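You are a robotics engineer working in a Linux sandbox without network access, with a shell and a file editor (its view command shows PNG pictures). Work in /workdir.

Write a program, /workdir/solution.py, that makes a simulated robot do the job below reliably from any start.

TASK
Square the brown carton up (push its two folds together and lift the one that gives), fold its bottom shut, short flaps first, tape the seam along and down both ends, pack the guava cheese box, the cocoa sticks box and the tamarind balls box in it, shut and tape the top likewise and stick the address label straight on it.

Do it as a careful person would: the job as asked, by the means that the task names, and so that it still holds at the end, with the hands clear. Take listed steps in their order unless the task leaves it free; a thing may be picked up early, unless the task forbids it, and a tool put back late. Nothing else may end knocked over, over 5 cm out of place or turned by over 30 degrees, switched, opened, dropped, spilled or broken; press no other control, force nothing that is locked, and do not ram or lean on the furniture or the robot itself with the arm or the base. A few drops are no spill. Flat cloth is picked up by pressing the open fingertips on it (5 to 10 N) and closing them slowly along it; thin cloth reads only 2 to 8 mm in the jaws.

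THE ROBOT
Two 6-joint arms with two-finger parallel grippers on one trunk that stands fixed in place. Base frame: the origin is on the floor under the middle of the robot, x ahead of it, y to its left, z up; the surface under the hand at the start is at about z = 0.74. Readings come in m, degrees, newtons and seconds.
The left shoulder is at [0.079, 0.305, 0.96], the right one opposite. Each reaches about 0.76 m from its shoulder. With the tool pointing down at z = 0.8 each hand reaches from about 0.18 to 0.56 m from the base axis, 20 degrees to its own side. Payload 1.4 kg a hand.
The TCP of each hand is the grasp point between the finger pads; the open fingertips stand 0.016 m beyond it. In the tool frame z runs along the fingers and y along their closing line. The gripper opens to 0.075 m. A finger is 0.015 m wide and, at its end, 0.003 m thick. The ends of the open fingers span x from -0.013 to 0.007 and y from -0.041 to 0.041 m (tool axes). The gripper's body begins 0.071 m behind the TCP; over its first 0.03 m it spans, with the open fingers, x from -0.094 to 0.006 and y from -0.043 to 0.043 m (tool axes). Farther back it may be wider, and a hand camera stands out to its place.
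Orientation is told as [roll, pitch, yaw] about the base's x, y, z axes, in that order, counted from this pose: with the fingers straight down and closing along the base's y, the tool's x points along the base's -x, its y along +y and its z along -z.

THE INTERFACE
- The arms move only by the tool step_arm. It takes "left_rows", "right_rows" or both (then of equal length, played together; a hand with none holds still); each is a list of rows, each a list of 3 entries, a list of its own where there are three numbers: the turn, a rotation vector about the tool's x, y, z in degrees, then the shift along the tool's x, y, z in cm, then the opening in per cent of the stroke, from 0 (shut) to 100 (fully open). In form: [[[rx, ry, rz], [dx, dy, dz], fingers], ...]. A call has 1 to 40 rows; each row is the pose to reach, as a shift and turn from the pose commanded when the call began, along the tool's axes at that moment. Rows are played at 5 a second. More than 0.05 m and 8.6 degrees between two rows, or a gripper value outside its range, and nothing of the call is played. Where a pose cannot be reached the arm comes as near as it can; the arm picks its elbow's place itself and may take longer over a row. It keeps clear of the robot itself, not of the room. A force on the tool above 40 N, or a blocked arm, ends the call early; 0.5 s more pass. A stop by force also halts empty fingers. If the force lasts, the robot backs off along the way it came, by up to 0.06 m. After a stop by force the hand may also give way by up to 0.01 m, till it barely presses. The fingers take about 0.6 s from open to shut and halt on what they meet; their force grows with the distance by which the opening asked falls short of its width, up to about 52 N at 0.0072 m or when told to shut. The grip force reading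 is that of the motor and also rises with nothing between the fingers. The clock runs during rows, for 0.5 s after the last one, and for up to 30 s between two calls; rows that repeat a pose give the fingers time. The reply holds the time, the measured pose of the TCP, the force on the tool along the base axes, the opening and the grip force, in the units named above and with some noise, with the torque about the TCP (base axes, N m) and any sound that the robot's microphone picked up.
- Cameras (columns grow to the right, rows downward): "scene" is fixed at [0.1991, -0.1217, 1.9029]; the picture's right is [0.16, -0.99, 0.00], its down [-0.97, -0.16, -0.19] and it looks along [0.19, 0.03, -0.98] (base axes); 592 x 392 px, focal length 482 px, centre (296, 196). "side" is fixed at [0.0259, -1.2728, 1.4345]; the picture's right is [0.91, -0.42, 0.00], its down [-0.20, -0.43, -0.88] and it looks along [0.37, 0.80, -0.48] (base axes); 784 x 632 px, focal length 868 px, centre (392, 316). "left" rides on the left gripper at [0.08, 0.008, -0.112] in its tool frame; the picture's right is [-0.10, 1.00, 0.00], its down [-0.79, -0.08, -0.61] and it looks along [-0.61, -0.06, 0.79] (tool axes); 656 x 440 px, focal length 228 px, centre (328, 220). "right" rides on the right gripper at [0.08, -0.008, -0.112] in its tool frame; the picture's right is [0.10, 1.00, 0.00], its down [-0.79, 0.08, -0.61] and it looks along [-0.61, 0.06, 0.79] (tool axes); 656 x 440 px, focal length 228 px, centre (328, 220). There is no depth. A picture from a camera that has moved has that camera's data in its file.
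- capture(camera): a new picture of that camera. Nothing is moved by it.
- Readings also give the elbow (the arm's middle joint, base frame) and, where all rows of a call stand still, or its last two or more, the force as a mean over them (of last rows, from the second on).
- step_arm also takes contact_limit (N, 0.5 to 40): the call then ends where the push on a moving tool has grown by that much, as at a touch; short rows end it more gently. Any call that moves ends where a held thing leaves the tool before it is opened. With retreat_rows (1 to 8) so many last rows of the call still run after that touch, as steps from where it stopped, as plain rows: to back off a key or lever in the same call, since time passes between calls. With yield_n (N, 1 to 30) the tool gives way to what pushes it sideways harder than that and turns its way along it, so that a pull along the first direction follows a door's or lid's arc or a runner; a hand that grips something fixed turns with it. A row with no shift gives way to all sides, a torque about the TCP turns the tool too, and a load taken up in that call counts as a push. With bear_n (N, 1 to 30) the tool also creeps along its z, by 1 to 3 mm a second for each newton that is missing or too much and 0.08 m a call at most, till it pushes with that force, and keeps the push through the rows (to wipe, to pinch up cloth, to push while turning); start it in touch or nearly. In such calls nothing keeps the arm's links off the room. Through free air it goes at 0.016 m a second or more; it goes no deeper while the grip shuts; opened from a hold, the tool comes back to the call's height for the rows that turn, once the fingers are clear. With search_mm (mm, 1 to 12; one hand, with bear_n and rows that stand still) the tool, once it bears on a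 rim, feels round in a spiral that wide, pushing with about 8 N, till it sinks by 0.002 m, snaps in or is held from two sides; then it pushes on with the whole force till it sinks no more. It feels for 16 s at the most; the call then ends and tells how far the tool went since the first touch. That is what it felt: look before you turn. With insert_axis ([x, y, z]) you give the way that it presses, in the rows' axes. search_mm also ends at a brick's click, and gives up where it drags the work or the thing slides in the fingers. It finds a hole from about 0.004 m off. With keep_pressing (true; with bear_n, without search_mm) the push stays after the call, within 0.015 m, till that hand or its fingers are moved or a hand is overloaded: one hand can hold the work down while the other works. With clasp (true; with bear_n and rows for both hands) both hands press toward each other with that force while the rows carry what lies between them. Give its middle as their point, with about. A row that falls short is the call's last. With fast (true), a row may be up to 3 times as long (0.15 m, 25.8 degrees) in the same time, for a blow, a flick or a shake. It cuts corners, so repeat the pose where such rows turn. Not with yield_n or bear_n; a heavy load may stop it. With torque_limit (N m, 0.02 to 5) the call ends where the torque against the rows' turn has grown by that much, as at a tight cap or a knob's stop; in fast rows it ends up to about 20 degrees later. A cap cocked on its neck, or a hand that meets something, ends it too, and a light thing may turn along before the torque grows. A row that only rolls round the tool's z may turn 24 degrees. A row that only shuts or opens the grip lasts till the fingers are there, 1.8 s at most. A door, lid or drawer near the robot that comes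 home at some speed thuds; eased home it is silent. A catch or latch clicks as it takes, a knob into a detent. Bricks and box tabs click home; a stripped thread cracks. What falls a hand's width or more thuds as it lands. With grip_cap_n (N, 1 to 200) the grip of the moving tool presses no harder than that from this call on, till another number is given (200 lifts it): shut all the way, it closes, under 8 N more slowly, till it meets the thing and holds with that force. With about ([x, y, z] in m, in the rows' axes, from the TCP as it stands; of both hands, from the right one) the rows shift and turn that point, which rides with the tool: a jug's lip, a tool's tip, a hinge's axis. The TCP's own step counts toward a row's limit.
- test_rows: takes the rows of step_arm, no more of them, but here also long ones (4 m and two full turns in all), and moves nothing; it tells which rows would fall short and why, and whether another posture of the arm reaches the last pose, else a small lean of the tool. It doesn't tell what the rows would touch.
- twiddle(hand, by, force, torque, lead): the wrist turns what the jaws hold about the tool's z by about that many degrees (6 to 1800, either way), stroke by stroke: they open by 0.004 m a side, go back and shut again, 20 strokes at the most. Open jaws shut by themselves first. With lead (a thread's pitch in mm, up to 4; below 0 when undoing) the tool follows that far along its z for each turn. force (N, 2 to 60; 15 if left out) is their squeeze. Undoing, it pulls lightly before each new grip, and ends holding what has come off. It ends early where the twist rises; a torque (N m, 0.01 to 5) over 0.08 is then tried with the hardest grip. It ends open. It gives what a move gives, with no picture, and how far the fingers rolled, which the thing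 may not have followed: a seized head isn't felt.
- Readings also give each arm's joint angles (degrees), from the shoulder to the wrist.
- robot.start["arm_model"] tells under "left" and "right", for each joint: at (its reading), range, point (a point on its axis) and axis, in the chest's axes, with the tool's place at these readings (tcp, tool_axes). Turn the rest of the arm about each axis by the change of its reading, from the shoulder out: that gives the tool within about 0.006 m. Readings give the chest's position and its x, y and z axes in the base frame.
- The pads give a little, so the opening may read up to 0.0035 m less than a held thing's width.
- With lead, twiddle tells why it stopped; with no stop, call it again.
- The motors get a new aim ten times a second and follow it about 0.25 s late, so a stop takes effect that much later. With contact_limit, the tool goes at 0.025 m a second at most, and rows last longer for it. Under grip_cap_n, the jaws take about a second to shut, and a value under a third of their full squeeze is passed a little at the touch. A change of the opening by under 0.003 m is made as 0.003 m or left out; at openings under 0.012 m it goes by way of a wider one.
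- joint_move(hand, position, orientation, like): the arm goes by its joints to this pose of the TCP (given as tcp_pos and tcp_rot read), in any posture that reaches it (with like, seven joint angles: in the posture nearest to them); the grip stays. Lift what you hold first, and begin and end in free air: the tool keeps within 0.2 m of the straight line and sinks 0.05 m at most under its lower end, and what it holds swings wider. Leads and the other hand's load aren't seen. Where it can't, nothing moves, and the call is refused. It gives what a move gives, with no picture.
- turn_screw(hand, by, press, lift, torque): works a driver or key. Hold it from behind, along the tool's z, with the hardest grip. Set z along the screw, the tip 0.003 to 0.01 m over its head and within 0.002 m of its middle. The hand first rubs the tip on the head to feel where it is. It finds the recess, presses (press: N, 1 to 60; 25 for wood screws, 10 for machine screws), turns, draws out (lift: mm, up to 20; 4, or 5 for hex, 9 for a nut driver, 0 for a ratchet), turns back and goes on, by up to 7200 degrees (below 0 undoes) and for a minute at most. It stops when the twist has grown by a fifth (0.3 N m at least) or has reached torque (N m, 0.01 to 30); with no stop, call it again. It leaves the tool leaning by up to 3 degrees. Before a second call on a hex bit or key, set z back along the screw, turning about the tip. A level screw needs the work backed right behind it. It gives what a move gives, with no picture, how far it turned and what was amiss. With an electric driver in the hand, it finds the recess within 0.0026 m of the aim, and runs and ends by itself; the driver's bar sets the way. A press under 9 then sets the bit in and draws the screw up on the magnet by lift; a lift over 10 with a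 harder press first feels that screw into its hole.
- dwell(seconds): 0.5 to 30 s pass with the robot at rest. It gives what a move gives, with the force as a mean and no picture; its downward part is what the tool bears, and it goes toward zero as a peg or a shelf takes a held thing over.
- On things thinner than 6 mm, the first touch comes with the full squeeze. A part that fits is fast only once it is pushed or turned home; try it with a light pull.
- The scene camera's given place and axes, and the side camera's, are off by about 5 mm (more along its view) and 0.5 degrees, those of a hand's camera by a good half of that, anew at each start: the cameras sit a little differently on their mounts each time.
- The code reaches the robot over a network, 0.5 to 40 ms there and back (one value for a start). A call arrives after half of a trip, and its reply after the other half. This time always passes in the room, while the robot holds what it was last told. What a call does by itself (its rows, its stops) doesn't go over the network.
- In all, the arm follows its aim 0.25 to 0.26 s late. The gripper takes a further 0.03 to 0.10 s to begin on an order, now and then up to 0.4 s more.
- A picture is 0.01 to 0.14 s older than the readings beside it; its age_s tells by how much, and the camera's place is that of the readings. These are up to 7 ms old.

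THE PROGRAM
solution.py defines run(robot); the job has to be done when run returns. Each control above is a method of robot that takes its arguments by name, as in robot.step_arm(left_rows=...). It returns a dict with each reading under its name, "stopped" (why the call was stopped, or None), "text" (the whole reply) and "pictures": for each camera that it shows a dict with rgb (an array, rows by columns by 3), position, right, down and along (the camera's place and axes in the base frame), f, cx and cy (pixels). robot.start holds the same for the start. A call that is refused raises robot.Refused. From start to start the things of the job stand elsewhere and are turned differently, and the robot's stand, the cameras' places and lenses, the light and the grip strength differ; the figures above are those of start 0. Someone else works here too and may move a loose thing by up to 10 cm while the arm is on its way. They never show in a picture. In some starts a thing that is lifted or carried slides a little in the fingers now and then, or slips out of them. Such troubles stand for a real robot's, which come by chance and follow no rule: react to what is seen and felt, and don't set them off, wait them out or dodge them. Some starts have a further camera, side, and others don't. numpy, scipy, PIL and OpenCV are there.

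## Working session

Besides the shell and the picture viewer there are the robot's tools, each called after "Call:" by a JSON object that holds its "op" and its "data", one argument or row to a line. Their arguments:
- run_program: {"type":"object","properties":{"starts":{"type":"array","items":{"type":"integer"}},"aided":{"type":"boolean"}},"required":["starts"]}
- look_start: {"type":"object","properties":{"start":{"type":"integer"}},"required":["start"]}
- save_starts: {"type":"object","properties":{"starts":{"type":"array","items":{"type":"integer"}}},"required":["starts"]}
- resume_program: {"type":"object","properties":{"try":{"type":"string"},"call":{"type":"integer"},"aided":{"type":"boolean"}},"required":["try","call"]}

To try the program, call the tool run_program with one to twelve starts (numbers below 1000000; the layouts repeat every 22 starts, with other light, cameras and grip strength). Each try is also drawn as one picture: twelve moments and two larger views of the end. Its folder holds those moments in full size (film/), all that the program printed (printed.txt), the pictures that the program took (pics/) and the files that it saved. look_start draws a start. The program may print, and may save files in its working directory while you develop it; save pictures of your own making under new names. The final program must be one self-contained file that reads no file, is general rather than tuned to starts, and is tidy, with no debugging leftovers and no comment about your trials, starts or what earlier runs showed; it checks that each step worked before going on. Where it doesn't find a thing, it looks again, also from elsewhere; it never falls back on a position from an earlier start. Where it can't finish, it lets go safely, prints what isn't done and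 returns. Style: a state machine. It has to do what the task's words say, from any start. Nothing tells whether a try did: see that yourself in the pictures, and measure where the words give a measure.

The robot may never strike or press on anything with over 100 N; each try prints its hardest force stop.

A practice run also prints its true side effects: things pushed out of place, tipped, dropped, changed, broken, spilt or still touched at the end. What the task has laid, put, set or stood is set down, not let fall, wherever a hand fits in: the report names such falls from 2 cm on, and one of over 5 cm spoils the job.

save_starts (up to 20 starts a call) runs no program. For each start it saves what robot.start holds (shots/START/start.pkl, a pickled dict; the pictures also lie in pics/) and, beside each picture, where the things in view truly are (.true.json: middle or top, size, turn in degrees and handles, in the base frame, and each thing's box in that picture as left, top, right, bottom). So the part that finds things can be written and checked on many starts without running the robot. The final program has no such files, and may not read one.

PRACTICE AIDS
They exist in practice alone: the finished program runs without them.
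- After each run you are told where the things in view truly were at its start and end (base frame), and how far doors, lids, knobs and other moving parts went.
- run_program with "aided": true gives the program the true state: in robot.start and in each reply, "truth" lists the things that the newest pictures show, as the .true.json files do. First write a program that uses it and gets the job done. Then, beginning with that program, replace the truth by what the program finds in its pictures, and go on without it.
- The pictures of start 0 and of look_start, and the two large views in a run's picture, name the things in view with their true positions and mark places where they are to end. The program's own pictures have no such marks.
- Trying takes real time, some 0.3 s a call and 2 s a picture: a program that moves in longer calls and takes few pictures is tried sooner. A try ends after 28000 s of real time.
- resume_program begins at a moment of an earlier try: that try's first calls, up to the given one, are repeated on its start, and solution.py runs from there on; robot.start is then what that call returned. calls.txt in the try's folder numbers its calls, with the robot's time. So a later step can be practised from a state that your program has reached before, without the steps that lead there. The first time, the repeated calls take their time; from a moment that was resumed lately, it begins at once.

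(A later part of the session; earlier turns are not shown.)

```bash
cd /workdir && ls && wc parts/*.py && cat cfg.json && cat parts/a_geometry.py parts/b_arm.py
```

```text
D
G
L
M
R
__pycache__
body.py
build.py
cfg.json
crop.py
dev.py
dry.py
ed.py
exp.py
feas.py
harness.py
job.py
kin.py
lay
layout.py
map.py
mklay.py
mont.py
parts
pics
rig.py
runs
shots
solution.py
start0
syn
tmp
vis.py
  168   603  4866 parts/a_geometry.py
  147   957  7526 parts/b_arm.py
  187   907  7213 parts/c_things.py
  232  1283 11357 parts/d_vision.py
  111   690  6287 parts/e_world.py
  199  1034  9258 parts/f_rig.py
  202  1165 10219 parts/g_skills.py
  313  1696 16326 parts/h_job.py
 1559  8335 73052 total
{"resume": "/workdir/runs/075_start0/st/172.pkl", "state": "", "stop": "", "exp": "1", "step": {}, "cams": ["side"]}"""Make up a brown carton, pack three boxes in it, tape it shut and label it.

The job is a state machine (class Job). Things are found by fitting their outlines to the
pictures; the same fit calibrates the arms and the cameras. Lengths are in metres, angles in
degrees and forces in newtons.
"""
import collections
import copy
import heapq
import itertools
import math

import cv2
import numpy as np
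from scipy.spatial.transform import Rotation

TABLE = 0.74
UP = np.array([0.0, 0.0, 1.0])
TIP = np.array([0.0, 0.0, 0.016])
TOOL_DOWN = np.diag([-1.0, 1.0, -1.0])


class Trouble(Exception):
    """A step did not work; it may be tried again."""


class Moved(Trouble):
    """A thing is not where a step was planned for; the step has to be planned anew."""


# ------------------------------------------------------------------------------ geometry

def cos_sin(angle):
    return math.cos(math.radians(angle)), math.sin(math.radians(angle))


def rx(angle):
    c, s = cos_sin(angle)
    return np.array([[1, 0, 0], [0, c, -s], [0, s, c]])


def ry(angle):
    c, s = cos_sin(angle)
    return np.array([[c, 0, s], [0, 1, 0], [-s, 0, c]])


def rz(angle):
    c, s = cos_sin(angle)
    return np.array([[c, -s, 0], [s, c, 0], [0, 0, 1]])


def norm(vectors):
    return np.linalg.norm(vectors, axis=-1)


def unit(vectors):
    return np.asarray(vectors) / norm(vectors)[..., None]


def heading(vector):
    return math.degrees(math.atan2(vector[1], vector[0]))


def nearest(angle, wanted, period=180):
    """The angle, changed by whole periods to lie nearest to the wanted one."""
    return (angle - wanted + period / 2) % period - period / 2 + wanted


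def aim(azimuth, dip, roll=0):
    """Tool axes that point along an azimuth and dip below level; unrolled, the camera is below."""
    return rz(azimuth) @ ry(90 + dip) @ rz(roll)


class Pose:
    """A place and three axes. As a tool's aim it also carries the wrench to exert there."""

    def __init__(self, p=(0, 0, 0), R=np.eye(3), wrench=np.zeros(6)):
        self.p, self.R, self.wrench = np.asarray(p, float), R, wrench

    def __matmul__(self, other):
        if isinstance(other, Pose):
            return Pose(self.p + self.R @ other.p, self.R @ other.R)
        return np.asarray(other, float) @ self.R.T + self.p

    @property
    def yaw(self):
        return heading(self.R[:, 0])

    def inverse(self):
        return Pose(-self.R.T @ self.p, self.R.T)

    def moved(self, shift):
        return Pose(self.p + shift, self.R)

    def raised(self, height):
        return self.moved(height * UP)

    def backed(self, distance):
        return self.moved(-distance * self.R[:, 2])

    def turned(self, R):
        return Pose(self.p, self.R @ R)

    def pressing(self, force, at=TIP):
        return Pose(self.p, self.R, np.r_[force, np.cross(self.R @ at, force)])

    def turn_to(self, other):
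        return Rotation.from_matrix(self.R.T @ other.R).as_rotvec(degrees=True)

    def toward(self, other, share):
        return Pose(self.p + (other.p - self.p) * share,
                    self.R @ rotation(self.turn_to(other) * share),
                    self.wrench + (other.wrench - self.wrench) * share)


def rotation(vector):
    return cv2.Rodrigues(np.radians(vector))[0]


def tip_at(point, R, tip=TIP):
    """The tool pose with these axes that puts the fingertips on a point."""
    return Pose(point - R @ tip, R)


CUBE = np.array(list(itertools.product((0.0, 1.0), repeat=3)))


def block(low, high):
    """The eight corners of a cuboid."""
    return low + CUBE * np.subtract(high, low)


def beads(first, last, radius, count):
    """A row of balls, each as x, y, z and radius."""
    return np.c_[np.linspace(first, last, count), np.full(count, radius)]


def lattice(low, high, step=0.025):
    """Points that fill a cuboid, as balls of no size."""
    axes = [np.linspace(a, b, math.ceil((b - a) / step) + 1) for a, b in zip(low, high)]
    return np.array(list(itertools.product(*axes, [0])))


def placed(pose, balls):
    return np.c_[pose @ balls[:, :3], balls[:, 3]]


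def ball_gap(some, others):
    return (norm(some[:, None, :3] - others[:, :3]) - some[:, None, 3] - others[:, 3]).min()


class Solids:
    """Cuboids to keep clear of."""

    def __init__(self, blocks):
        blocks = np.asarray(blocks)
        edges = blocks[:, [4, 2, 1]] - blocks[:, :1]
        self.axes, self.half = unit(edges), norm(edges) / 2
        self.origin = np.einsum('bij,bj->bi', self.axes, blocks.mean(1))

    def gaps(self, balls):
        local = (balls[:, :3] @ self.axes.reshape(-1, 3).T).reshape(len(balls), -1, 3)
        beyond = np.abs(local - self.origin) - self.half
        distance = norm(np.maximum(beyond, 0)) + np.minimum(beyond.max(2), 0)
        return distance.min(1) - balls[:, 3]

    def gap(self, balls):
        return self.gaps(balls).min()
# ------------------------------------------------------------------------------ the arms

FULL_OPENING = 0.075
FINGER = np.vstack([[(0, .002, .012, .004), (-.002, .003, 0, .007), (-.004, .005, -.016, .009),
                     (-.024, .005, -.018, .008)],
                    beads((-.006, .011, -.036), (-.04, .011, -.038), .012, 3),
                    beads((-.005, .014, -.056), (-.084, .014, -.058), .012, 4)])
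PALM = np.vstack([beads((-.008, y, -.08), (-.08, y, -.08), .014, 4) for y in (-.03, 0, .03)]
                 + [beads((-.044, 0, -.11), (-.044, 0, -.175), .033, 3), [(-.08, 0, -.1, .018)]])
CAMERA = np.array([0.08, 0.0, -0.112])
STALK = np.vstack([beads((0, 0, -.126), (.06, 0, -.123), .009, 5), [(.088, 0, -.122, .021)]])


class Arm:
    """One arm: its kinematics, its calibration and its last readings.

    Joints are yaw, shoulder, elbow, wrist pitch, wrist swing and roll. The calibration x holds
    the six joints' offsets, the shift and the tilt of the arm's foot, and the shift and the turn
    of the camera on its mount.
    """

    UPPER, FORE, WRIST, HAND, OFFSET, BEND = 0.264, 0.2522, 0.074, 0.1663, 0.0439, 13.76
    LOW = np.array([-148.0, -88, 24, -88, -88, -118])
    HIGH = np.array([148.0, 118, 175, 88, 88, 118])
    SERVO_GIVE = np.array([0.2, 0.2, 0.2, 4.2, 4.2, 4.2])
    GEAR_GIVE = np.array([0.04, 0.04, 0.04, 0.4, 0.4, 0.4])
    GEAR_PLAY = np.array([0, 0, 0, 0.12, 0.12, 0.12])
    LINK_WEIGHTS = np.array([13.7, 9.8, 4.4, 3.9, 5.9])

    def __init__(self, name):
        self.name = name
        self.side = 1 if name == 'left' else -1
        self.base = np.array([0.06, 0.3 * self.side, 0.96])
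        self.x = np.zeros(17)
        self.sigma = np.array([0.4, 0.4, 0.4, 0.8, 1.2, 3.0] + [0.003] * 3 + [0.3, 0.8]
                              + [0.003, 0.003, 0.006] + [0.3] * 3)
        self.trim = np.zeros(6)
        self.jaws = FULL_OPENING
        self.load = self.grip = None
        self.reading = self.angles = self.opening = self.force = None
        self.goal = self.sent = None
        self.in_step = False

    def read(self, reply):
        if f'{self.name}_tcp_pos' in reply:
            turn = Rotation.from_euler('xyz', reply[f'{self.name}_tcp_rot'], degrees=True)
            self.reading = Pose(reply[f'{self.name}_tcp_pos'], turn.as_matrix() @ TOOL_DOWN)
            self.angles = reply[f'{self.name}_joint angles']
            self.opening = reply[f'{self.name}_opening']
            self.force = np.array(reply[f'{self.name}_contact_force'])

    @property
    def cargo(self):
        """The bulk of the thing held, as balls in the tool's frame."""
        return placed(self.grip.inverse(), self.load.balls) if self.load else np.zeros((0, 4))

    def bearing(self, point):
        return heading(point - self.base)

    def upright(self, point):
        """The fingertips on a point of the table, and the tool as upright as the reach allows."""
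        dip = np.interp(norm((point - self.base)[:2]), (0.16, 0.26, 0.43, 0.56), (112, 92, 92, 67))
        return tip_at(point, aim(self.bearing(point), dip))

    def joints(self, pose):
        wrist = pose @ (-self.OFFSET, 0, -self.HAND) - self.base
        yaw = heading(wrist)
        R = rz(-yaw) @ pose.R
        pitch = nearest(heading((R[2, 2], R[0, 2])), 120, 360)
        swing = math.degrees(math.asin(np.clip(R[1, 2], -1, 1)))
        roll = heading((ry(pitch) @ rx(-swing)).T @ R[:, 0])
        c, s = cos_sin(pitch)
        out, up = math.hypot(*wrist[:2]) - 0.02 - self.WRIST * s, wrist[2] - self.WRIST * c
        stretch = (out ** 2 + up ** 2 - self.UPPER ** 2 - self.FORE ** 2) / (2 * self.UPPER * self.FORE)
        bend = math.degrees(math.acos(np.clip(stretch, -1, 1)))
        c, s = cos_sin(bend)
        shoulder = heading((up, out)) - heading((self.UPPER + self.FORE * c, self.FORE * s))
        elbow = bend + self.BEND
        return np.array([yaw, shoulder, elbow, pitch - shoulder - elbow, swing, roll])

    def slack(self, pose):
        """By how many degrees the pose stays within the joints' ranges."""
        q = self.joints(pose) - self.x[:6]
        return min((q - self.LOW).min(), (self.HIGH - q).min())

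    def chain(self, q):
        """The places of shoulder, elbow and both wrist joints, the wrist's axes and the tool."""
        plane = rz(q[0])
        wrist_axes = plane @ ry(q[1] + q[2] + q[3])
        shoulder = self.base + 0.02 * plane[:, 0]
        elbow = shoulder + self.UPPER * plane @ ry(q[1])[:, 2]
        wrist = elbow + self.FORE * plane @ ry(q[1] + q[2] - self.BEND)[:, 2]
        knuckle = wrist + self.WRIST * wrist_axes[:, 2]
        R = wrist_axes @ rx(-q[4]) @ rz(q[5])
        tool = Pose(knuckle + R @ (self.OFFSET, 0, self.HAND), R)
        return shoulder, elbow, wrist, knuckle, wrist_axes, tool

    def tool(self, q):
        return self.chain(q)[-1]

    def torques(self, q, wrench):
        """The joint torques that bear the links, and those that bear the cargo and the wrench."""
        shoulder, elbow, wrist, knuckle, wrist_axes, tool = self.chain(q)
        axes = np.array([UP] + [wrist_axes[:, 1]] * 3 + [-wrist_axes[:, 0], tool.R[:, 2]])
        pivots = np.array([self.base, shoulder, elbow, wrist, knuckle, knuckle])
        middles = np.array([(shoulder + elbow) / 2, (elbow + wrist) / 2, (wrist + knuckle) / 2,
                            knuckle + 0.02 * axes[5], knuckle + 0.08 * axes[5]])
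        rise = np.cross(axes[:, None], middles - pivots[:, None])[..., 2]
        loads = np.cross(axes, tool.p - pivots) @ wrench[:3] + axes @ wrench[3:]
        if self.load:
            loads += self.load.weight * np.cross(axes, tool @ self.cargo[:, :3].mean(0) - pivots)[:, 2]
        return np.triu(rise, -1) @ self.LINK_WEIGHTS, loads

    def misreading(self, q, wrench):
        """True joint angles less read ones."""
        torque = sum(self.torques(q, wrench))
        return self.x[:6] - self.GEAR_GIVE * torque - self.GEAR_PLAY * np.tanh(torque / 0.05)

    @property
    def footing(self):
        """What takes a pose of the arm as drawn to that of the arm as mounted."""
        return Pose(self.base + self.x[6:9], rx(self.x[9]) @ ry(self.x[10])) @ Pose(-self.base)

    def order(self, pose):
        """The pose to command so that the tool truly comes to this one and exerts its wrench."""
        q = self.joints(self.footing.inverse() @ pose)
        give = self.SERVO_GIVE * self.torques(q, pose.wrench)[1]
        return self.tool(q - self.misreading(q, pose.wrench) + give + self.trim)

    @property
    def pose(self):
        """Where the tool truly is."""
        q = self.joints(self.reading)
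        return self.footing @ self.tool(q + self.misreading(q, self.goal.wrench))

    def balls(self, q, jaws=None):
        """The arm's bulk: upper arm (6 balls), forearm (6), wrist (4), hand, camera and cargo."""
        shoulder, elbow, wrist, knuckle, wrist_axes, tool = self.chain(q)
        finger = FINGER + (0, (self.jaws if jaws is None else jaws) / 2, 0, 0)
        hand = np.vstack([PALM, finger, finger * (1, -1, 1, 1), STALK, self.cargo])
        hump = elbow - 0.06 * rz(q[0]) @ ry(q[1] + q[2])[:, 0]
        motor = -wrist_axes[:, 0]
        return np.vstack([beads(shoulder, elbow, 0.045, 6),
                          beads(hump, (5 * wrist + hump) / 6, 0.053, 6),
                          beads(wrist, (wrist + knuckle) / 2, 0.04, 2),
                          beads(knuckle + 0.045 * motor, knuckle + 0.072 * motor, 0.035, 2),
                          placed(tool, hand)])
```

```bash
cd /workdir && cat parts/c_things.py parts/f_rig.py
```

```text
# ------------------------------------------------------------------------------ the things

class Thing:
    """A thing on the table, made of cuboids. x begins with its place and yaw."""

    period = 180

    def __init__(self, name, colours, parts=None):
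        self.name, self.colours, self.parts = name, colours, parts
        self.x = np.zeros(3)
        self.sigma = np.array([0.03, 0.03, 15.0])
        self.on_table = False

    @property
    def pose(self):
        return Pose((self.x[0], self.x[1], TABLE), rz(self.x[2]))

    def put(self, pose):
        self.x[:3] = *pose.p[:2], pose.yaw

    def shape(self):
        return self.parts

    def blocks(self):
        return self.pose @ self.shape()

    def bulk(self):
        """The cuboids that the arms keep clear of."""
        return self.blocks()


class Box(Thing):
    def __init__(self, name, colours, size, weight=0.0):
        length, width, height = self.size = size
        self.weight = weight
        self.balls = np.vstack([beads(((height - length) / 2, y, height / 2), ((length - height) / 2, y, height / 2),
                                      height / 2, 4) for y in ((height - width) / 2, (width - height) / 2)])
        corners = block((-length / 2, -width / 2, 0), (length / 2, width / 2, height))
        super().__init__(name, colours, corners[None])

    def grip(self, turn, lean=0, cant=0, raised_for=0, offset=0.0):
        """A tool pose across the box, leaning along it and canted to one side."""
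        height = 0.021 + 0.0006 * max(abs(cant), abs(raised_for))
        return Pose(R=rz(turn)) @ Pose((-offset, 0, height), rx(cant) @ aim(0, 90 - lean))


class Gun(Thing):
    """The tape gun on its side: the handle toward -x, the roller toward +x."""

    period = 360
    MIDDLE = 0.029
    HUB = np.array([0.038, 0.0075, 0])
    ROLLER = np.array([0.1415, -0.0505, MIDDLE])
    RADIUS = 0.012
    HANDLE_WIDTH = 0.019
    GRIP = Pose((-0.04, -0.017, 0.024), aim(180, 90))
    SLIDING_GRIPS = [Pose((x, -0.017, 0.028), aim(0, dip)) for x, dip in ((-0.08, 90), (-0.07, 75), (-0.11, 90), (-0.1, 65))]
    weight = 3.5
    BALLS = np.vstack([beads((-0.14, -0.017, MIDDLE), (-0.03, -0.017, MIDDLE), 0.019, 5),
                       beads((0.1, -0.03, MIDDLE), (0.135, -0.046, MIDDLE), 0.022, 2)])

    def __init__(self):
        handle = block((-0.153, -0.027, 0.013), (-0.02, -0.008, 0.045))
        slat = block((-0.054, -0.0107, 0.004), (0.054, 0.0107, 0.054))
        roll = [Pose(self.HUB, rz(22.5 * k)) @ slat for k in range(8)]
        self.balls = np.vstack([self.BALLS] + [(*(self.HUB + rz(60 * k) @ (0.03, 0, self.MIDDLE)), 0.025)
                                               for k in range(6)])
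        super().__init__('tape gun', {'red': 1, 'orange': 1, 'pink': 0.8, 'card': 0.8},
                         np.array([handle] + roll))

    def bulk(self):
        head = block((0.08, -0.063, 0), (0.154, 0, 0.056))
        return self.pose @ np.array([head, self.parts[0], *self.parts[1::2]])


class Label(Thing):
    """The white part of the label on its feeder; its free end lies toward -x."""

    LENGTH, HEIGHT = 0.09, 0.075

    def __init__(self):
        sheet = block((-0.045, -0.03, self.HEIGHT - 0.0002), (0.033, 0.03, self.HEIGHT + 0.0002))
        super().__init__('address label', {'white': 1}, sheet[None])
        self.sigma = np.array([0.003, 0.003, 0.3])


class Carton(Thing):
    """The carton, lying on its front wall or standing, with its seam along x.

    x holds the place and the yaw, the angle between the front and the left wall, and the angles
    by which the four upper and the four lower flaps are folded in. Of a lying carton, the upper
    flaps are those toward -y.
    """

    LENGTH, WIDTH, HEIGHT, FLAP, CARD = 0.21, 0.14, 0.101, 0.0713, 0.0036
    LEFT, FRONT, RIGHT, BACK = range(4)

    def __init__(self):
        super().__init__('brown carton', {'card': 1, 'orange': 0.8})
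        self.x = np.r_[0, 0, 0, 2.0, np.zeros(8)]
        self.sigma = np.r_[self.sigma, np.zeros(9)]
        self.lying = True

    @property
    def corner(self):
        return self.x[3]

    @property
    def upper(self):
        return self.x[4:8]

    @property
    def lower(self):
        return self.x[8:]

    def stance(self):
        """The frame in the middle of the four walls, seen from the carton's place on the table."""
        if self.lying:
            return Pose((0, 0, self.CARD + self.WIDTH / 2 * cos_sin(self.corner)[1]), rx(90))
        legs = self.FLAP * np.cos(np.radians(self.lower[1::2])).max()
        return Pose((0, 0, self.HEIGHT / 2 + max(legs, self.CARD)))

    @property
    def middle(self):
        return self.pose @ self.stance()

    @property
    def rim(self):
        return self.middle @ Pose(self.HEIGHT / 2 * UP)

    @property
    def base(self):
        """The middle of the wall that a lying carton rests on."""
        return self.pose @ Pose((-self.WIDTH / 2 * cos_sin(self.corner)[0], 0, 0))

    def shear(self, corner):
        """Note that the lying carton's walls have been swung to this angle."""
        self.put(self.base @ Pose((self.WIDTH / 2 * cos_sin(corner)[0], 0, 0)))
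        self.x[3], self.sigma[3:] = corner, 4

    @classmethod
    def squared(cls):
        carton = cls()
        carton.shear(90)
        return carton

    def at(self, place):
        """The carton as it is, but on another place."""
        moved = copy.deepcopy(self)
        moved.put(place)
        return moved

    def tumbled(self):
        """The carton after a quarter turn that takes its top away from the robot."""
        after = copy.deepcopy(self)
        after.lying = not self.lying
        if after.lying:
            after.x[3:] = 180 - self.corner, *self.lower[[0, 3, 2, 1]], *self.upper[[0, 3, 2, 1]]
        return after

    def wall(self, k):
        """A wall's frame (x inward, z along the tube) in the middle's, and its half sizes."""
        c, s = cos_sin(self.corner)
        sign = 1 if k in (self.RIGHT, self.BACK) else -1
        if k % 2:
            frame = Pose(sign * self.WIDTH / 2 * np.array([c, s, 0]), rz(90 * k))
            halves = self.LENGTH / 2, self.HEIGHT / 2
        else:
            frame = Pose((sign * self.LENGTH / 2, 0, 0), rz(90 * k + self.corner - 90))
            halves = self.WIDTH / 2, self.HEIGHT / 2 - self.CARD
        return frame @ Pose((-self.CARD / 2, 0, 0)), *halves

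    def flap(self, k, angle):
        """The frame of an upper flap at an angle: on its hinge, x inward, z toward its edge."""
        frame, _, height = self.wall(k)
        return self.middle @ frame @ Pose(height * UP, ry(angle))

    def shape(self):
        stance, half, parts = self.stance(), self.CARD / 2, []
        for k in range(4):
            frame, width, height = self.wall(k)
            frame = stance @ frame
            flap = block((-half, 0.002 - width, 0), (half, width - 0.002, self.FLAP))
            parts += [frame @ block((-half, -width - half, -height), (half, width + half, height)),
                      frame @ Pose(height * UP, ry(self.upper[k])) @ flap,
                      frame @ Pose(-height * UP, ry(180 - self.lower[k])) @ flap]
        return np.array(parts)
# ------------------------------------------------------------------------------ motion

class Rig:
    """Moves the arms in true coordinates, finds ways round things and takes pictures."""

    def __init__(self, robot, world):
        self.robot, self.world = robot, world
        self.left, self.right = self.arms = Arm('left'), Arm('right')
        self.scene, self.table_tints = Mount(), {}
        self.heard = []
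        for arm in self.arms:
            arm.read(robot.start)
            arm.goal = arm.sent = arm.reading

    def other(self, arm):
        return self.right if arm is self.left else self.left

    def call(self, tool, **arguments):
        try:
            reply = getattr(self.robot, tool)(**arguments)
        except self.robot.Refused as refusal:
            raise Trouble(f'{tool} was refused: {refusal}') from None
        for arm in self.arms:
            arm.read(reply)
        for line in reply['text'].splitlines():
            if line.startswith('heard:'):
                self.heard += line.replace(',', ' ').split()[1:]
        return reply

    def look(self, owner):
        camera = 'scene' if owner is self.scene else owner.name
        picture = self.call('capture', camera=camera)['pictures'][camera]
        return View(picture, owner, self.arms, self.table_tints)

    def play(self, paths, **options):
        """Run paths of one true pose a row; a stop on the way is trouble."""
        for start in range(0, len(next(iter(paths.values()))), 40):
            rows, last = {}, {}
            for arm, path in paths.items():
                orders = [arm.order(pose) for pose in path[start:start + 40]]
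                last[arm] = path[start:start + 40][-1], orders[-1]
                rows[f'{arm.name}_rows'] = [
                    [arm.sent.turn_to(order).tolist(), (100 * (arm.sent.inverse() @ order.p)).tolist(),
                     100 * float(arm.jaws) / FULL_OPENING] for order in orders]
            reply = self.call('step_arm', **rows, **options)
            stop = reply['stopped'] or ('out of reach' if 'out of reach' in reply['text'] else None)
            for arm in paths:
                arm.goal, arm.sent = (arm.pose, arm.reading) if stop else last[arm]
                arm.in_step &= not stop
            if stop:
                raise Trouble(f'a move was stopped: {stop}')

    def move_together(self, ways, speed=0.1, **options):
        """Move along straight lines through poses, as many for one arm as for the other."""
        ways = {arm: [arm.goal] + list(way) for arm, way in ways.items()}
        rows = np.max([[max(5 * norm(b.p - a.p) / speed, norm(a.turn_to(b)) / 6.5, 1e-3)
                        + norm((b.wrench - a.wrench)[:3]) / 2 for a, b in zip(way, way[1:])]
                       for way in ways.values()], 0)
        clock = np.r_[0, np.cumsum(rows)]
        ticks = np.linspace(0, clock[-1], math.ceil(clock[-1]) + 1)
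        places = np.interp(ticks, clock, np.arange(len(clock)))
        legs = np.minimum(places.astype(int), len(rows) - 1)
        self.play({arm: [way[k].toward(way[k + 1], place - k) for k, place in zip(legs, places)]
                   for arm, way in ways.items()}, **options)

    def move(self, arm, *way, speed=0.1, **options):
        self.move_together({arm: way}, speed, **options)

    def grip(self, arm, jaws, force=200):
        arm.jaws = jaws
        self.move(arm, arm.goal, grip_cap_n=force)

    def settle(self, *arms):
        """Take up what the soft joints fall short of their aim in free air."""
        for arm in arms:
            arm.trim = np.clip(arm.trim + arm.joints(arm.goal) - arm.joints(arm.pose), -2.5, 2.5)
        self.move_together({arm: [arm.goal] for arm in arms})

    def shove(self, arm, goal, load):
        """Slide what the fingertips bear on to a goal, pushing harder for as long as they fall short."""
        force = load * (0.4 * unit(goal.p - arm.goal.p) - UP)
        self.move(arm, arm.goal.pressing(force), goal.pressing(force), speed=0.06)
        for _ in range(3):
            short = (goal @ TIP - arm.pose @ TIP) * (1, 1, 0)
            if norm(short) > 0.005:
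                force = force + np.clip(220 * short, -4, 4)
                self.move(arm, goal.pressing(force))

    def travel(self, arm, goal, jaws=None):
        """Go to a pose by any free way, and set the jaws on the way."""
        jaws = arm.jaws if jaws is None or arm.load else jaws
        if jaws == arm.jaws and np.allclose(arm.joints(goal), arm.joints(arm.goal), atol=0.01):
            return
        way = [arm.tool(q) for q in self.route(arm, arm.joints(goal), jaws)]
        arm.trim = np.zeros(6)
        if jaws != arm.jaws and len(way) > 1:
            self.move(arm, *way[:len(way) // 2], speed=0.2)
            way = way[len(way) // 2:]
        arm.jaws = jaws
        self.move(arm, *way, speed=0.2)
        if not arm.in_step:
            self.get_in_step(arm)

    def get_in_step(self, arm):
        """Rows count from the last command, which a stop leaves unknown: give an absolute one."""
        order = arm.order(arm.goal)
        turn = Rotation.from_matrix(order.R @ TOOL_DOWN).as_euler('xyz', degrees=True)
        try:
            reply = self.call('joint_move', hand=arm.name, position=order.p.tolist(),
                              orientation=turn.tolist(), like=list(arm.angles))
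        except Trouble:
            return
        arm.in_step = not reply['stopped']
        arm.sent = order if arm.in_step else arm.reading

    def room(self, arm, q, obstacles, jaws=None, tip_weight=1):
        """The arm's least distance from the obstacles and from itself."""
        balls = arm.balls(q, jaws)
        outriggers = balls[-len(STALK) - len(arm.cargo):][2:]
        gaps = obstacles.gaps(balls[3:]) * np.where(balls[3:, 3] < 0.0075, tip_weight, 1)
        return min(gaps.min(), ball_gap(outriggers, balls[:13]) + 0.015)

    def ease(self, arm, poses, obstacles, jaws=None):
        """The least margin that the poses leave, in degrees of a joint or in millimetres."""
        margin = math.inf
        for pose in poses:
            margin = min(margin, arm.slack(pose) - 2)
            if margin > 0:
                margin = min(margin, 1000 * self.room(arm, arm.joints(pose), obstacles, jaws, 3))
            if margin <= 0:
                break
        return margin

    def route(self, arm, goal, jaws):
        """Joint angles in small steps to a goal, by the shortest way over a random roadmap."""
        start, other = arm.joints(arm.goal), self.other(arm)
        obstacles, beside = self.world.obstacles(), other.balls(other.joints(other.goal))
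        levers = np.array([1, 1, 0.8, 0.5, 0.45, 0.35])

        def room(q, opening):
            return min(self.room(arm, q, obstacles, opening), ball_gap(arm.balls(q, opening), beside))

        ends = [(start, arm.jaws, room(start, arm.jaws)), (goal, jaws, room(goal, jaws))]

        def free(q):
            distances = [norm((q - end) * levers) for end, _, _ in ends]
            wanted = min(gap - 0.002 + 0.001 * far for (_, _, gap), far in zip(ends, distances))
            return room(q, ends[np.argmin(distances)][1]) >= min(wanted, 0.025)

        def steps(a, b):
            return np.linspace(a, b, int(norm((b - a) * levers) / 1.5) + 2)[1:]

        def clear(a, b):
            return all(map(free, random.permutation(steps(a, b))))

        random = np.random.default_rng(len(self.heard))
        if clear(start, goal):
            return steps(start, goal)
        shares = np.clip(random.uniform(-0.5, 1.5, (600, 1)), 0, 1)
        spread = random.uniform(3, 28, (600, 1)) / np.sqrt(levers)
        samples = np.clip(start + shares * (goal - start) + random.normal(0, spread), arm.LOW + 7, arm.HIGH - 7)
        nodes = np.array([start, goal, *itertools.islice(filter(free, samples), 200)])
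        lengths = norm((nodes[:, None] - nodes) * levers)
        reached, heap = set(), [(0, 0, [0])]
        while heap:
            _, length, path = heapq.heappop(heap)
            here = path[-1]
            if here in reached or (here and not clear(nodes[path[-2]], nodes[here])):
                continue
            if here == 1:
                return np.vstack([steps(nodes[a], nodes[b]) for a, b in zip(path, path[1:])])
            reached.add(here)
            for k in set(range(len(nodes))) - reached:
                farther = length + lengths[here, k]
                heapq.heappush(heap, (farther + lengths[k, 1], farther, path + [k]))
        raise Trouble(f'the {arm.name} arm finds no free way')


def least(*margins):
    """The least of some margins, given as functions; none is worked out once one has failed."""
    smallest = math.inf
    for margin in margins:
        if smallest > 0:
            smallest = min(smallest, margin())
    return smallest


def choose(options, ease, what, enough=8):
    """The first option with enough ease, or else the easiest that is possible at all."""
    best, most = None, 0
    for option in options:
        margin = ease(option)
        if margin >= enough:
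            return option
        if margin > most:
            best, most = option, margin
    if best is None:
        raise Trouble(f'there is no way to {what}')
    return best
```

```bash
cd /workdir && cat parts/e_world.py parts/g_skills.py
```

```text
# ------------------------------------------------------------------------------ the world

class World:
    """What is known of the table and of the things on it."""

    def __init__(self):
        self.carton, self.gun, self.label = Carton(), Gun(), Label()
        self.feeder = Box('label feeder', {'grey': 1, 'white': 0.8, 'blue': 0.8}, (0.102, 0.116, 0.073))
        self.boxes = [Box('guava cheese box', {'pink': 1, 'red': 0.8, 'white': 0}, (0.095, 0.048, 0.032), 1.7),
                      Box('cocoa sticks box', {'orange': 1, 'card': 0.5, 'white': 0}, (0.11, 0.044, 0.036), 1.2),
                      Box('tamarind balls box', {'green': 1, 'white': 0}, (0.075, 0.05, 0.038), 0.9)]
        self.things = [self.carton, self.gun, self.feeder, *self.boxes]
        self.top = None
        self.leaflet = block((0.58, -0.7, TABLE), (0.9, 0.1, TABLE + 0.3))

    def obstacles(self, but=(), floor=TABLE):
        """The table, the robot's own stand, the leaflet and the things."""
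        fixtures = [block((0.1, -1, 0.5), (1.3, 0.6, floor)), block((-0.2, -0.42, 0.84), (0.15, 0.42, 0.89)),
                    self.leaflet]
        bulks = [thing.bulk() for thing in self.things + [self.label] if thing.on_table and thing not in but]
        return Solids(np.concatenate([fixtures] + bulks))

    def depth_on_top(self, points):
        """How far points lie inside the table top's edges."""
        return (self.top.half[0] - np.abs(points @ self.top.axes[0].T - self.top.origin[0]))[..., :2].min(-1)

    def find_table(self, views):
        """Find the table's top, and the leaflet that leans back from its foot on it."""
        spots = grid((0.55, -0.2), 0.5, 0.75, 0.005).reshape(201, -1, 3)
        def seen(colour):
            return np.array([look_up(view.shows(colour) * (1 - view.robot), view.project(spots)[0])
                             * (norm(spots - view.pose.p) < 2.2 * (view.pose.p[2] - TABLE))
                             for view in views])
        green = seen('table').any(0)
        (x, y), size, yaw = cv2.minAreaRect(spots[largest_patch(green)][:, :2].astype(np.float32))
        half = np.r_[size, 0.01] / 2
        self.top = Solids([Pose((x, y, TABLE), rz(yaw)) @ block(-half, half)])
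        sheet = spots[largest_patch(seen('white').any(0) & ~green & (self.depth_on_top(spots) > 0))]
        yaw = max(range(-40, 41), key=lambda a: ((sheet - sheet.mean(0)) @ rz(a))[:, 0].min())
        local = sheet @ rz(yaw)
        foot = local[local[:, 0] < local[:, 0].min() + 0.03]
        self.leaflet = (Pose(rz(yaw) @ (foot[:, 0].min(), 0, TABLE), rz(yaw) @ ry(15))
                        @ block((0, foot[:, 1].min() - 0.01, 0), (0.15, foot[:, 1].max() + 0.01, 0.31)))

    def evidence(self, thing, views):
        beneath = self.feeder if thing is self.label else None
        others = [other for other in self.things if other.on_table and other not in (thing, beneath)]
        return {(thing, view): view.evidence(thing, others) for view in views}

    def locate(self, thing, views):
        """Fit a thing to the pictures: near its last place, or else anywhere on the table."""
        evidence, before = self.evidence(thing, views), thing.x.copy()
        for near in (True, False) if thing.on_table else (False,):
            if near:
                spots, yaws = grid(thing.x, 0.04, 0.04, 0.005), thing.x[2] + np.arange(-16, 17, 4)
            else:
                spots, yaws = grid((0.48, -0.2), 0.32, 0.6, 0.01), np.arange(0, thing.period, 7.5)
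                spots = spots[self.depth_on_top(spots) > 0.02]
                spots = spots[Solids([self.leaflet]).gaps(np.c_[spots + 0.02 * UP, 0 * spots[:, 0]]) > 0.01]
            search(thing, evidence, spots, yaws)
            fit({thing: thing.x.copy()}, evidence, (12, 8, 6, 4, 3, 3, 2, 2))
            if is_there(thing, evidence):
                thing.on_table = True
                return True
            thing.x = before.copy()
        return False

    def locate_label(self, views):
        """The label lies in the middle of the feeder's front edge; find which edge that is."""
        evidence = self.evidence(self.label, views)
        sides = [self.feeder.pose.turned(rz(90 * k)) @ Pose((-0.043, 0, 0)) for k in range(4)]
        points = inner_points(self.label)
        self.label.put(sides[agreement(evidence, np.array([side @ points for side in sides])).mean(1).argmax()])
        self.feeder.x[2] = self.label.x[2]
        fit({self.label: self.label.x.copy()}, evidence, (8, 6, 4, 3, 2, 2))
        self.label.on_table = agreement(evidence, self.label.pose @ points[None]).mean() > 0.3
        return self.label.on_table

    def orient_flat_carton(self, views):
        """Its outline is the same both ways round; the dark slits between the flaps are not."""
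        def darkness(turn):
            line = np.array([(-0.035, y, 0.01) for y in (-0.11, -0.09, -0.07, 0.07, 0.09, 0.11)])
            across = line[:, None] + np.linspace(-0.012, 0.012, 17)[:, None] * (1, 0, 0)
            total = 0
            for view in views:
                pixels = view.project(self.carton.pose.turned(rz(turn)) @ across)[0]
                shade = look_up(view.rgb[..., 0].astype(np.float32), pixels)
                shade = shade[look_up(view.shows('card'), pixels).mean(1) > 0.75]
                total += (1 - shade.min(1) / np.median(shade, 1)).sum()
            return total

        self.carton.x[2] = nearest(self.carton.x[2] + max((0, 180), key=darkness), -90, 360)

    def calibrate(self, views, things, reaches, extra_terms):
        """Fit the things, the arms and the cameras to the pictures, all at once."""
        priors = {view.owner: 0 * view.owner.x for view in views}
        priors.update({thing: thing.x.copy() for thing in things})
        evidence = {}
        for thing in things:
            evidence.update(self.evidence(thing, views))
        fit(priors, evidence, reaches, extra_terms)
        for view in views:
            view.mask_robot()


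def largest_patch(mask):
    count, labels, stats, _ = cv2.connectedComponentsWithStats(
        cv2.morphologyEx(mask.astype(np.uint8), cv2.MORPH_OPEN, np.ones((2, 2))))
    if count < 2:
        raise Trouble('the table is not in view')
    return labels == 1 + stats[1:, cv2.CC_STAT_AREA].argmax()
# ------------------------------------------------------------------------------ skills

HOVER = 0.07
BOX_GRIP = 16
GUN_JAWS = 0.05


class Skills:
    """Looking at things, picking them up and putting them down."""

    def __init__(self, robot):
        self.world = World()
        self.rig = Rig(robot, self.world)
        self.left, self.right = self.rig.arms
        self.carton, self.gun, self.label = self.world.carton, self.world.gun, self.world.label

    def park(self, *arms):
        for arm in arms:
            self.rig.travel(arm, arm.tool(np.array([35.0 * arm.side, 0, 80, 40, 0, 0])), FULL_OPENING)

    def face(self, arm, target, dips=(60, 45, 75), distances=(0.3, 0.36, 0.25)):
        """Bring a hand to where its camera has a point in plain view."""
        obstacles, other = self.world.obstacles(), self.rig.other(arm)
        beside = other.balls(other.joints(other.goal))
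        options = (viewpoint(target, aim(arm.bearing(target) + arm.side * swing, dip), distance)
                   for distance in distances for dip in dips for swing in (-25, 0, -45, 20))
        pose = choose(options, lambda pose: min(self.rig.ease(arm, [pose], obstacles, FULL_OPENING),
                                                1000 * ball_gap(arm.balls(arm.joints(pose)), beside)),
                      'get a look', 15)
        self.rig.travel(arm, pose, FULL_OPENING)

    def find(self, thing, *arms):
        """Find a thing with the scene camera and these hands' cameras, or else from elsewhere."""
        rig = self.rig
        views = [rig.look(owner) for owner in (rig.scene, *arms)]
        if self.world.locate(thing, views):
            return views
        for arm in rig.arms:
            if not arm.load:
                self.park(arm)
        views = [rig.look(rig.scene)]
        for arm in rig.arms:
            if not arm.load:
                self.face(arm, thing.pose.p, distances=(0.36, 0.45, 0.6))
                views.append(rig.look(arm))
                self.park(arm)
        if not self.world.locate(thing, views):
            raise Trouble(f'the {thing.name} is not to be seen')
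        return views

    def approach(self, thing, poses, jaws):
        """Bring hands to poses that were planned for a thing, and see that it is still there."""
        planned = thing.pose
        jaws = jaws if isinstance(jaws, dict) else dict.fromkeys(poses, jaws)
        for arm, pose in poses.items():
            self.rig.travel(arm, pose, jaws[arm])
        self.find(thing, *poses)
        if norm(thing.pose.p - planned.p) > 0.015 or norm(planned.turn_to(thing.pose)) > 8:
            raise Moved(f'the {thing.name} has moved')
        for arm, pose in poses.items():
            self.rig.travel(arm, pose, jaws[arm])

    def close_in(self, ways, speed=0.05):
        """Go to the first pose of each hand's way, settle there and go on slowly."""
        self.rig.move_together({arm: way[:1] for arm, way in ways.items()})
        self.rig.settle(*ways)
        self.rig.move_together({arm: way[1:] for arm, way in ways.items()}, speed)

    def touch_down(self, arm, pose):
        """Set the fingertips down on what lies under a pose; gives how much higher that is."""
        self.close_in({arm: [pose.raised(0.014), pose.raised(-0.003).pressing(-3 * UP)]}, 0.03)
        return (arm.pose @ TIP - pose @ TIP)[2]

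    def take(self, arm, thing, grip, jaws, force):
        """Grasp a thing from above; grip is the tool's pose in the thing's frame."""
        self.approach(thing, {arm: (thing.pose @ grip).raised(HOVER)}, jaws)
        pose = thing.pose @ grip
        self.close_in({arm: [pose.raised(0.04), pose]})
        self.rig.grip(arm, 0, force)
        if arm.opening < 0.01:
            raise Trouble(f'the {arm.name} hand missed the {thing.name}')
        arm.load, arm.grip, thing.on_table = thing, grip, False

    def release(self, arm, jaws):
        """Let go of the thing held, which stands on something, and rise from it."""
        thing = arm.load
        thing.put(arm.goal @ arm.grip.inverse())
        arm.load, thing.on_table = None, True
        self.rig.grip(arm, jaws)
        self.rig.move(arm, arm.goal.raised(HOVER))

    def put_down(self, arm, place, jaws):
        pose = place @ arm.grip
        self.rig.travel(arm, pose.raised(0.03))
        self.close_in({arm: [pose.raised(0.015), pose.raised(-0.001)]}, 0.03)
        self.release(arm, jaws)

    def carry_box(self, box, places, suits=lambda place: math.inf):
        """Move a box to the first of the places that one of the hands can bring it to."""
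        rig, obstacles, jaws = self.rig, self.world.obstacles(but=[box]), box.size[1] + 0.022

        def ease(arm, pose):
            return rig.ease(arm, [pose, pose.raised(HOVER)], obstacles, jaws)

        holds = [(arm, box.grip(turn, lean, cant), box.grip(turn, lean, 0, cant))
                 for cant in (0, 10, -10, 20, -20) for lean in (0, 15, -15, 30, 45)
                 for turn in (0, 180) for arm in rig.arms]
        holds = [(*hold, ease(hold[0], box.pose @ hold[1])) for hold in holds]
        holds = sorted((hold for hold in holds if hold[3] > 0), key=lambda hold: -min(hold[3], 8))[:6]
        place, (arm, grip, seated, _) = choose(
            itertools.product(places, holds),
            lambda way: min(way[1][3], ease(way[1][0], way[0] @ way[1][2])),
            f'move the {box.name}', min([8] + [hold[3] for hold in holds[:1]]))
        self.park(rig.other(arm))
        self.take(arm, box, grip, jaws, BOX_GRIP)
        rig.move(arm, arm.goal.raised(0.03))
        arm.grip = seated
        self.put_down(arm, place, jaws)
        self.find(box, arm)

    def free_places(self, thing, zones, spots, yaws, margin=0.035):
        """Poses of a thing on the table that are clear of some zones and of the other things."""
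        others = [other.bulk() for other in self.world.things + [self.label] if other.on_table and other is not thing]
        others, zones = Solids(np.concatenate([[self.world.leaflet]] + others)), Solids(zones)
        for spot, yaw in itertools.product(spots, yaws):
            place = Pose(spot, rz(yaw))
            balls = placed(place, thing.balls)
            if zones.gap(balls) > 0 and others.gap(balls) > margin and self.world.depth_on_top(spot) > 0.06:
                yield place

    def slide_gun(self, places):
        """Slide the tape gun by its handle to the first of the places that the hand can follow."""
        rig, gun, arm = self.rig, self.gun, self.right
        obstacles = self.world.obstacles(but=[gun])

        def ease(option):
            place, grip = option
            return rig.ease(arm, [(pose @ grip).raised(height) for pose in (place, gun.pose)
                                  for height in (0, HOVER)], obstacles, GUN_JAWS)

        place, grip = choose(itertools.product(places, gun.SLIDING_GRIPS), ease, 'move the tape gun')
        self.take(arm, gun, grip, GUN_JAWS, 200)
        rig.move(arm, *[gun.pose.toward(place, share) @ grip for share in np.linspace(0.2, 1, 5)], speed=0.06)
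        rig.settle(arm)
        self.release(arm, GUN_JAWS)
        self.find(gun, arm)


class Clasp:
    """A plan to carry the carton between both hands' fingertips, on the middles of its end walls.

    In a quarter turn, one hand turns the carton with open jaws; the other, shut, is the pivot.
    """

    JAWS, GAP, FORCE = 0.055, 0.025, 10
    DIPS = (-30, 21, -35, 12)

    def __init__(self, rig, before, after, obstacles):
        self.before, self.after = before, after
        self.turn = 90 * (before.lying != after.lying)
        self.ease, self.grips, self.jaws = -math.inf, None, None
        for pivot in rig.arms[::-1] if self.turn else [None]:
            jaws = {arm: 0 if arm is pivot else self.JAWS for arm in rig.arms}
            grips, margin = {}, math.inf
            for arm in rig.arms:
                if margin > max(self.ease, 0):
                    stations, options = self.stations(arm, jaws[arm]), self.options(arm)
                    stations = [stations[k] for k in (0, -1, 2, -2, *range(4, len(stations) - 3, 2))]
                    eases = [rig.ease(arm, (station @ grip for station, _ in stations), obstacles, jaws[arm])
                             for grip in options]
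                    grips[arm], margin = options[np.argmax(eases)], min(margin, max(eases))
            if margin > self.ease:
                self.ease, self.grips, self.jaws = margin, grips, jaws

    def options(self, arm):
        return [Pose(R=rx(tilt)) @ tip_at((0, 0, 0), aim(90 - 90 * arm.side, dip), TIP - (math.copysign(0.005, dip), 0, 0))
                for dip in self.DIPS for tilt in range(-180, 180, 6)]

    def stations(self, arm, jaws):
        """The frames at the fingertips from closing in to letting go, and the force at each."""
        before, after = self.before, self.after
        start, end = Pose(before.middle.p, before.pose.R), Pose(after.middle.p, after.pose.R @ rx(-self.turn))
        offset = sum(pose.R.T @ UP * max(TABLE + 0.076 - pose.p[2], 0) for pose in ([start, end] if self.turn else [end]))
        high = [pose.raised(TABLE + 0.16 - pose.p[2] if self.turn else 0.012) for pose in (start, end)]
        over = Pose(high[1].p, after.pose.R)
        carried = [start, high[0], *[over.toward(high[1], share) for share in np.linspace(0, 1, 1 + self.turn // 15)], end]
        stages = ([(start, gap, 0) for gap in (self.GAP, 0.012, 0)] + [(pose, 0, self.FORCE) for pose in carried]
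                  + [(end, gap, 0) for gap in (0, self.GAP)])
        return [(Pose(pose @ (offset - (arm.side * (Carton.LENGTH / 2 + Carton.CARD + gap), 0, 0)),
                      pose.R if jaws else rz(pose.yaw)), arm.side * force * pose.R[:, 0]) for pose, gap, force in stages]

    def way(self, arm):
        return [(station @ self.grips[arm]).pressing(force) for station, force in self.stations(arm, self.jaws[arm])]


def viewpoint(target, axes, distance):
    """The tool pose with these axes whose camera sees a point above the fingertips."""
    return Pose(target - axes @ (CAMERA + distance * unit((-0.27, 0, 1))), axes)


def by_distance(spots, point):
    return spots[np.argsort(norm(spots - point))]
```

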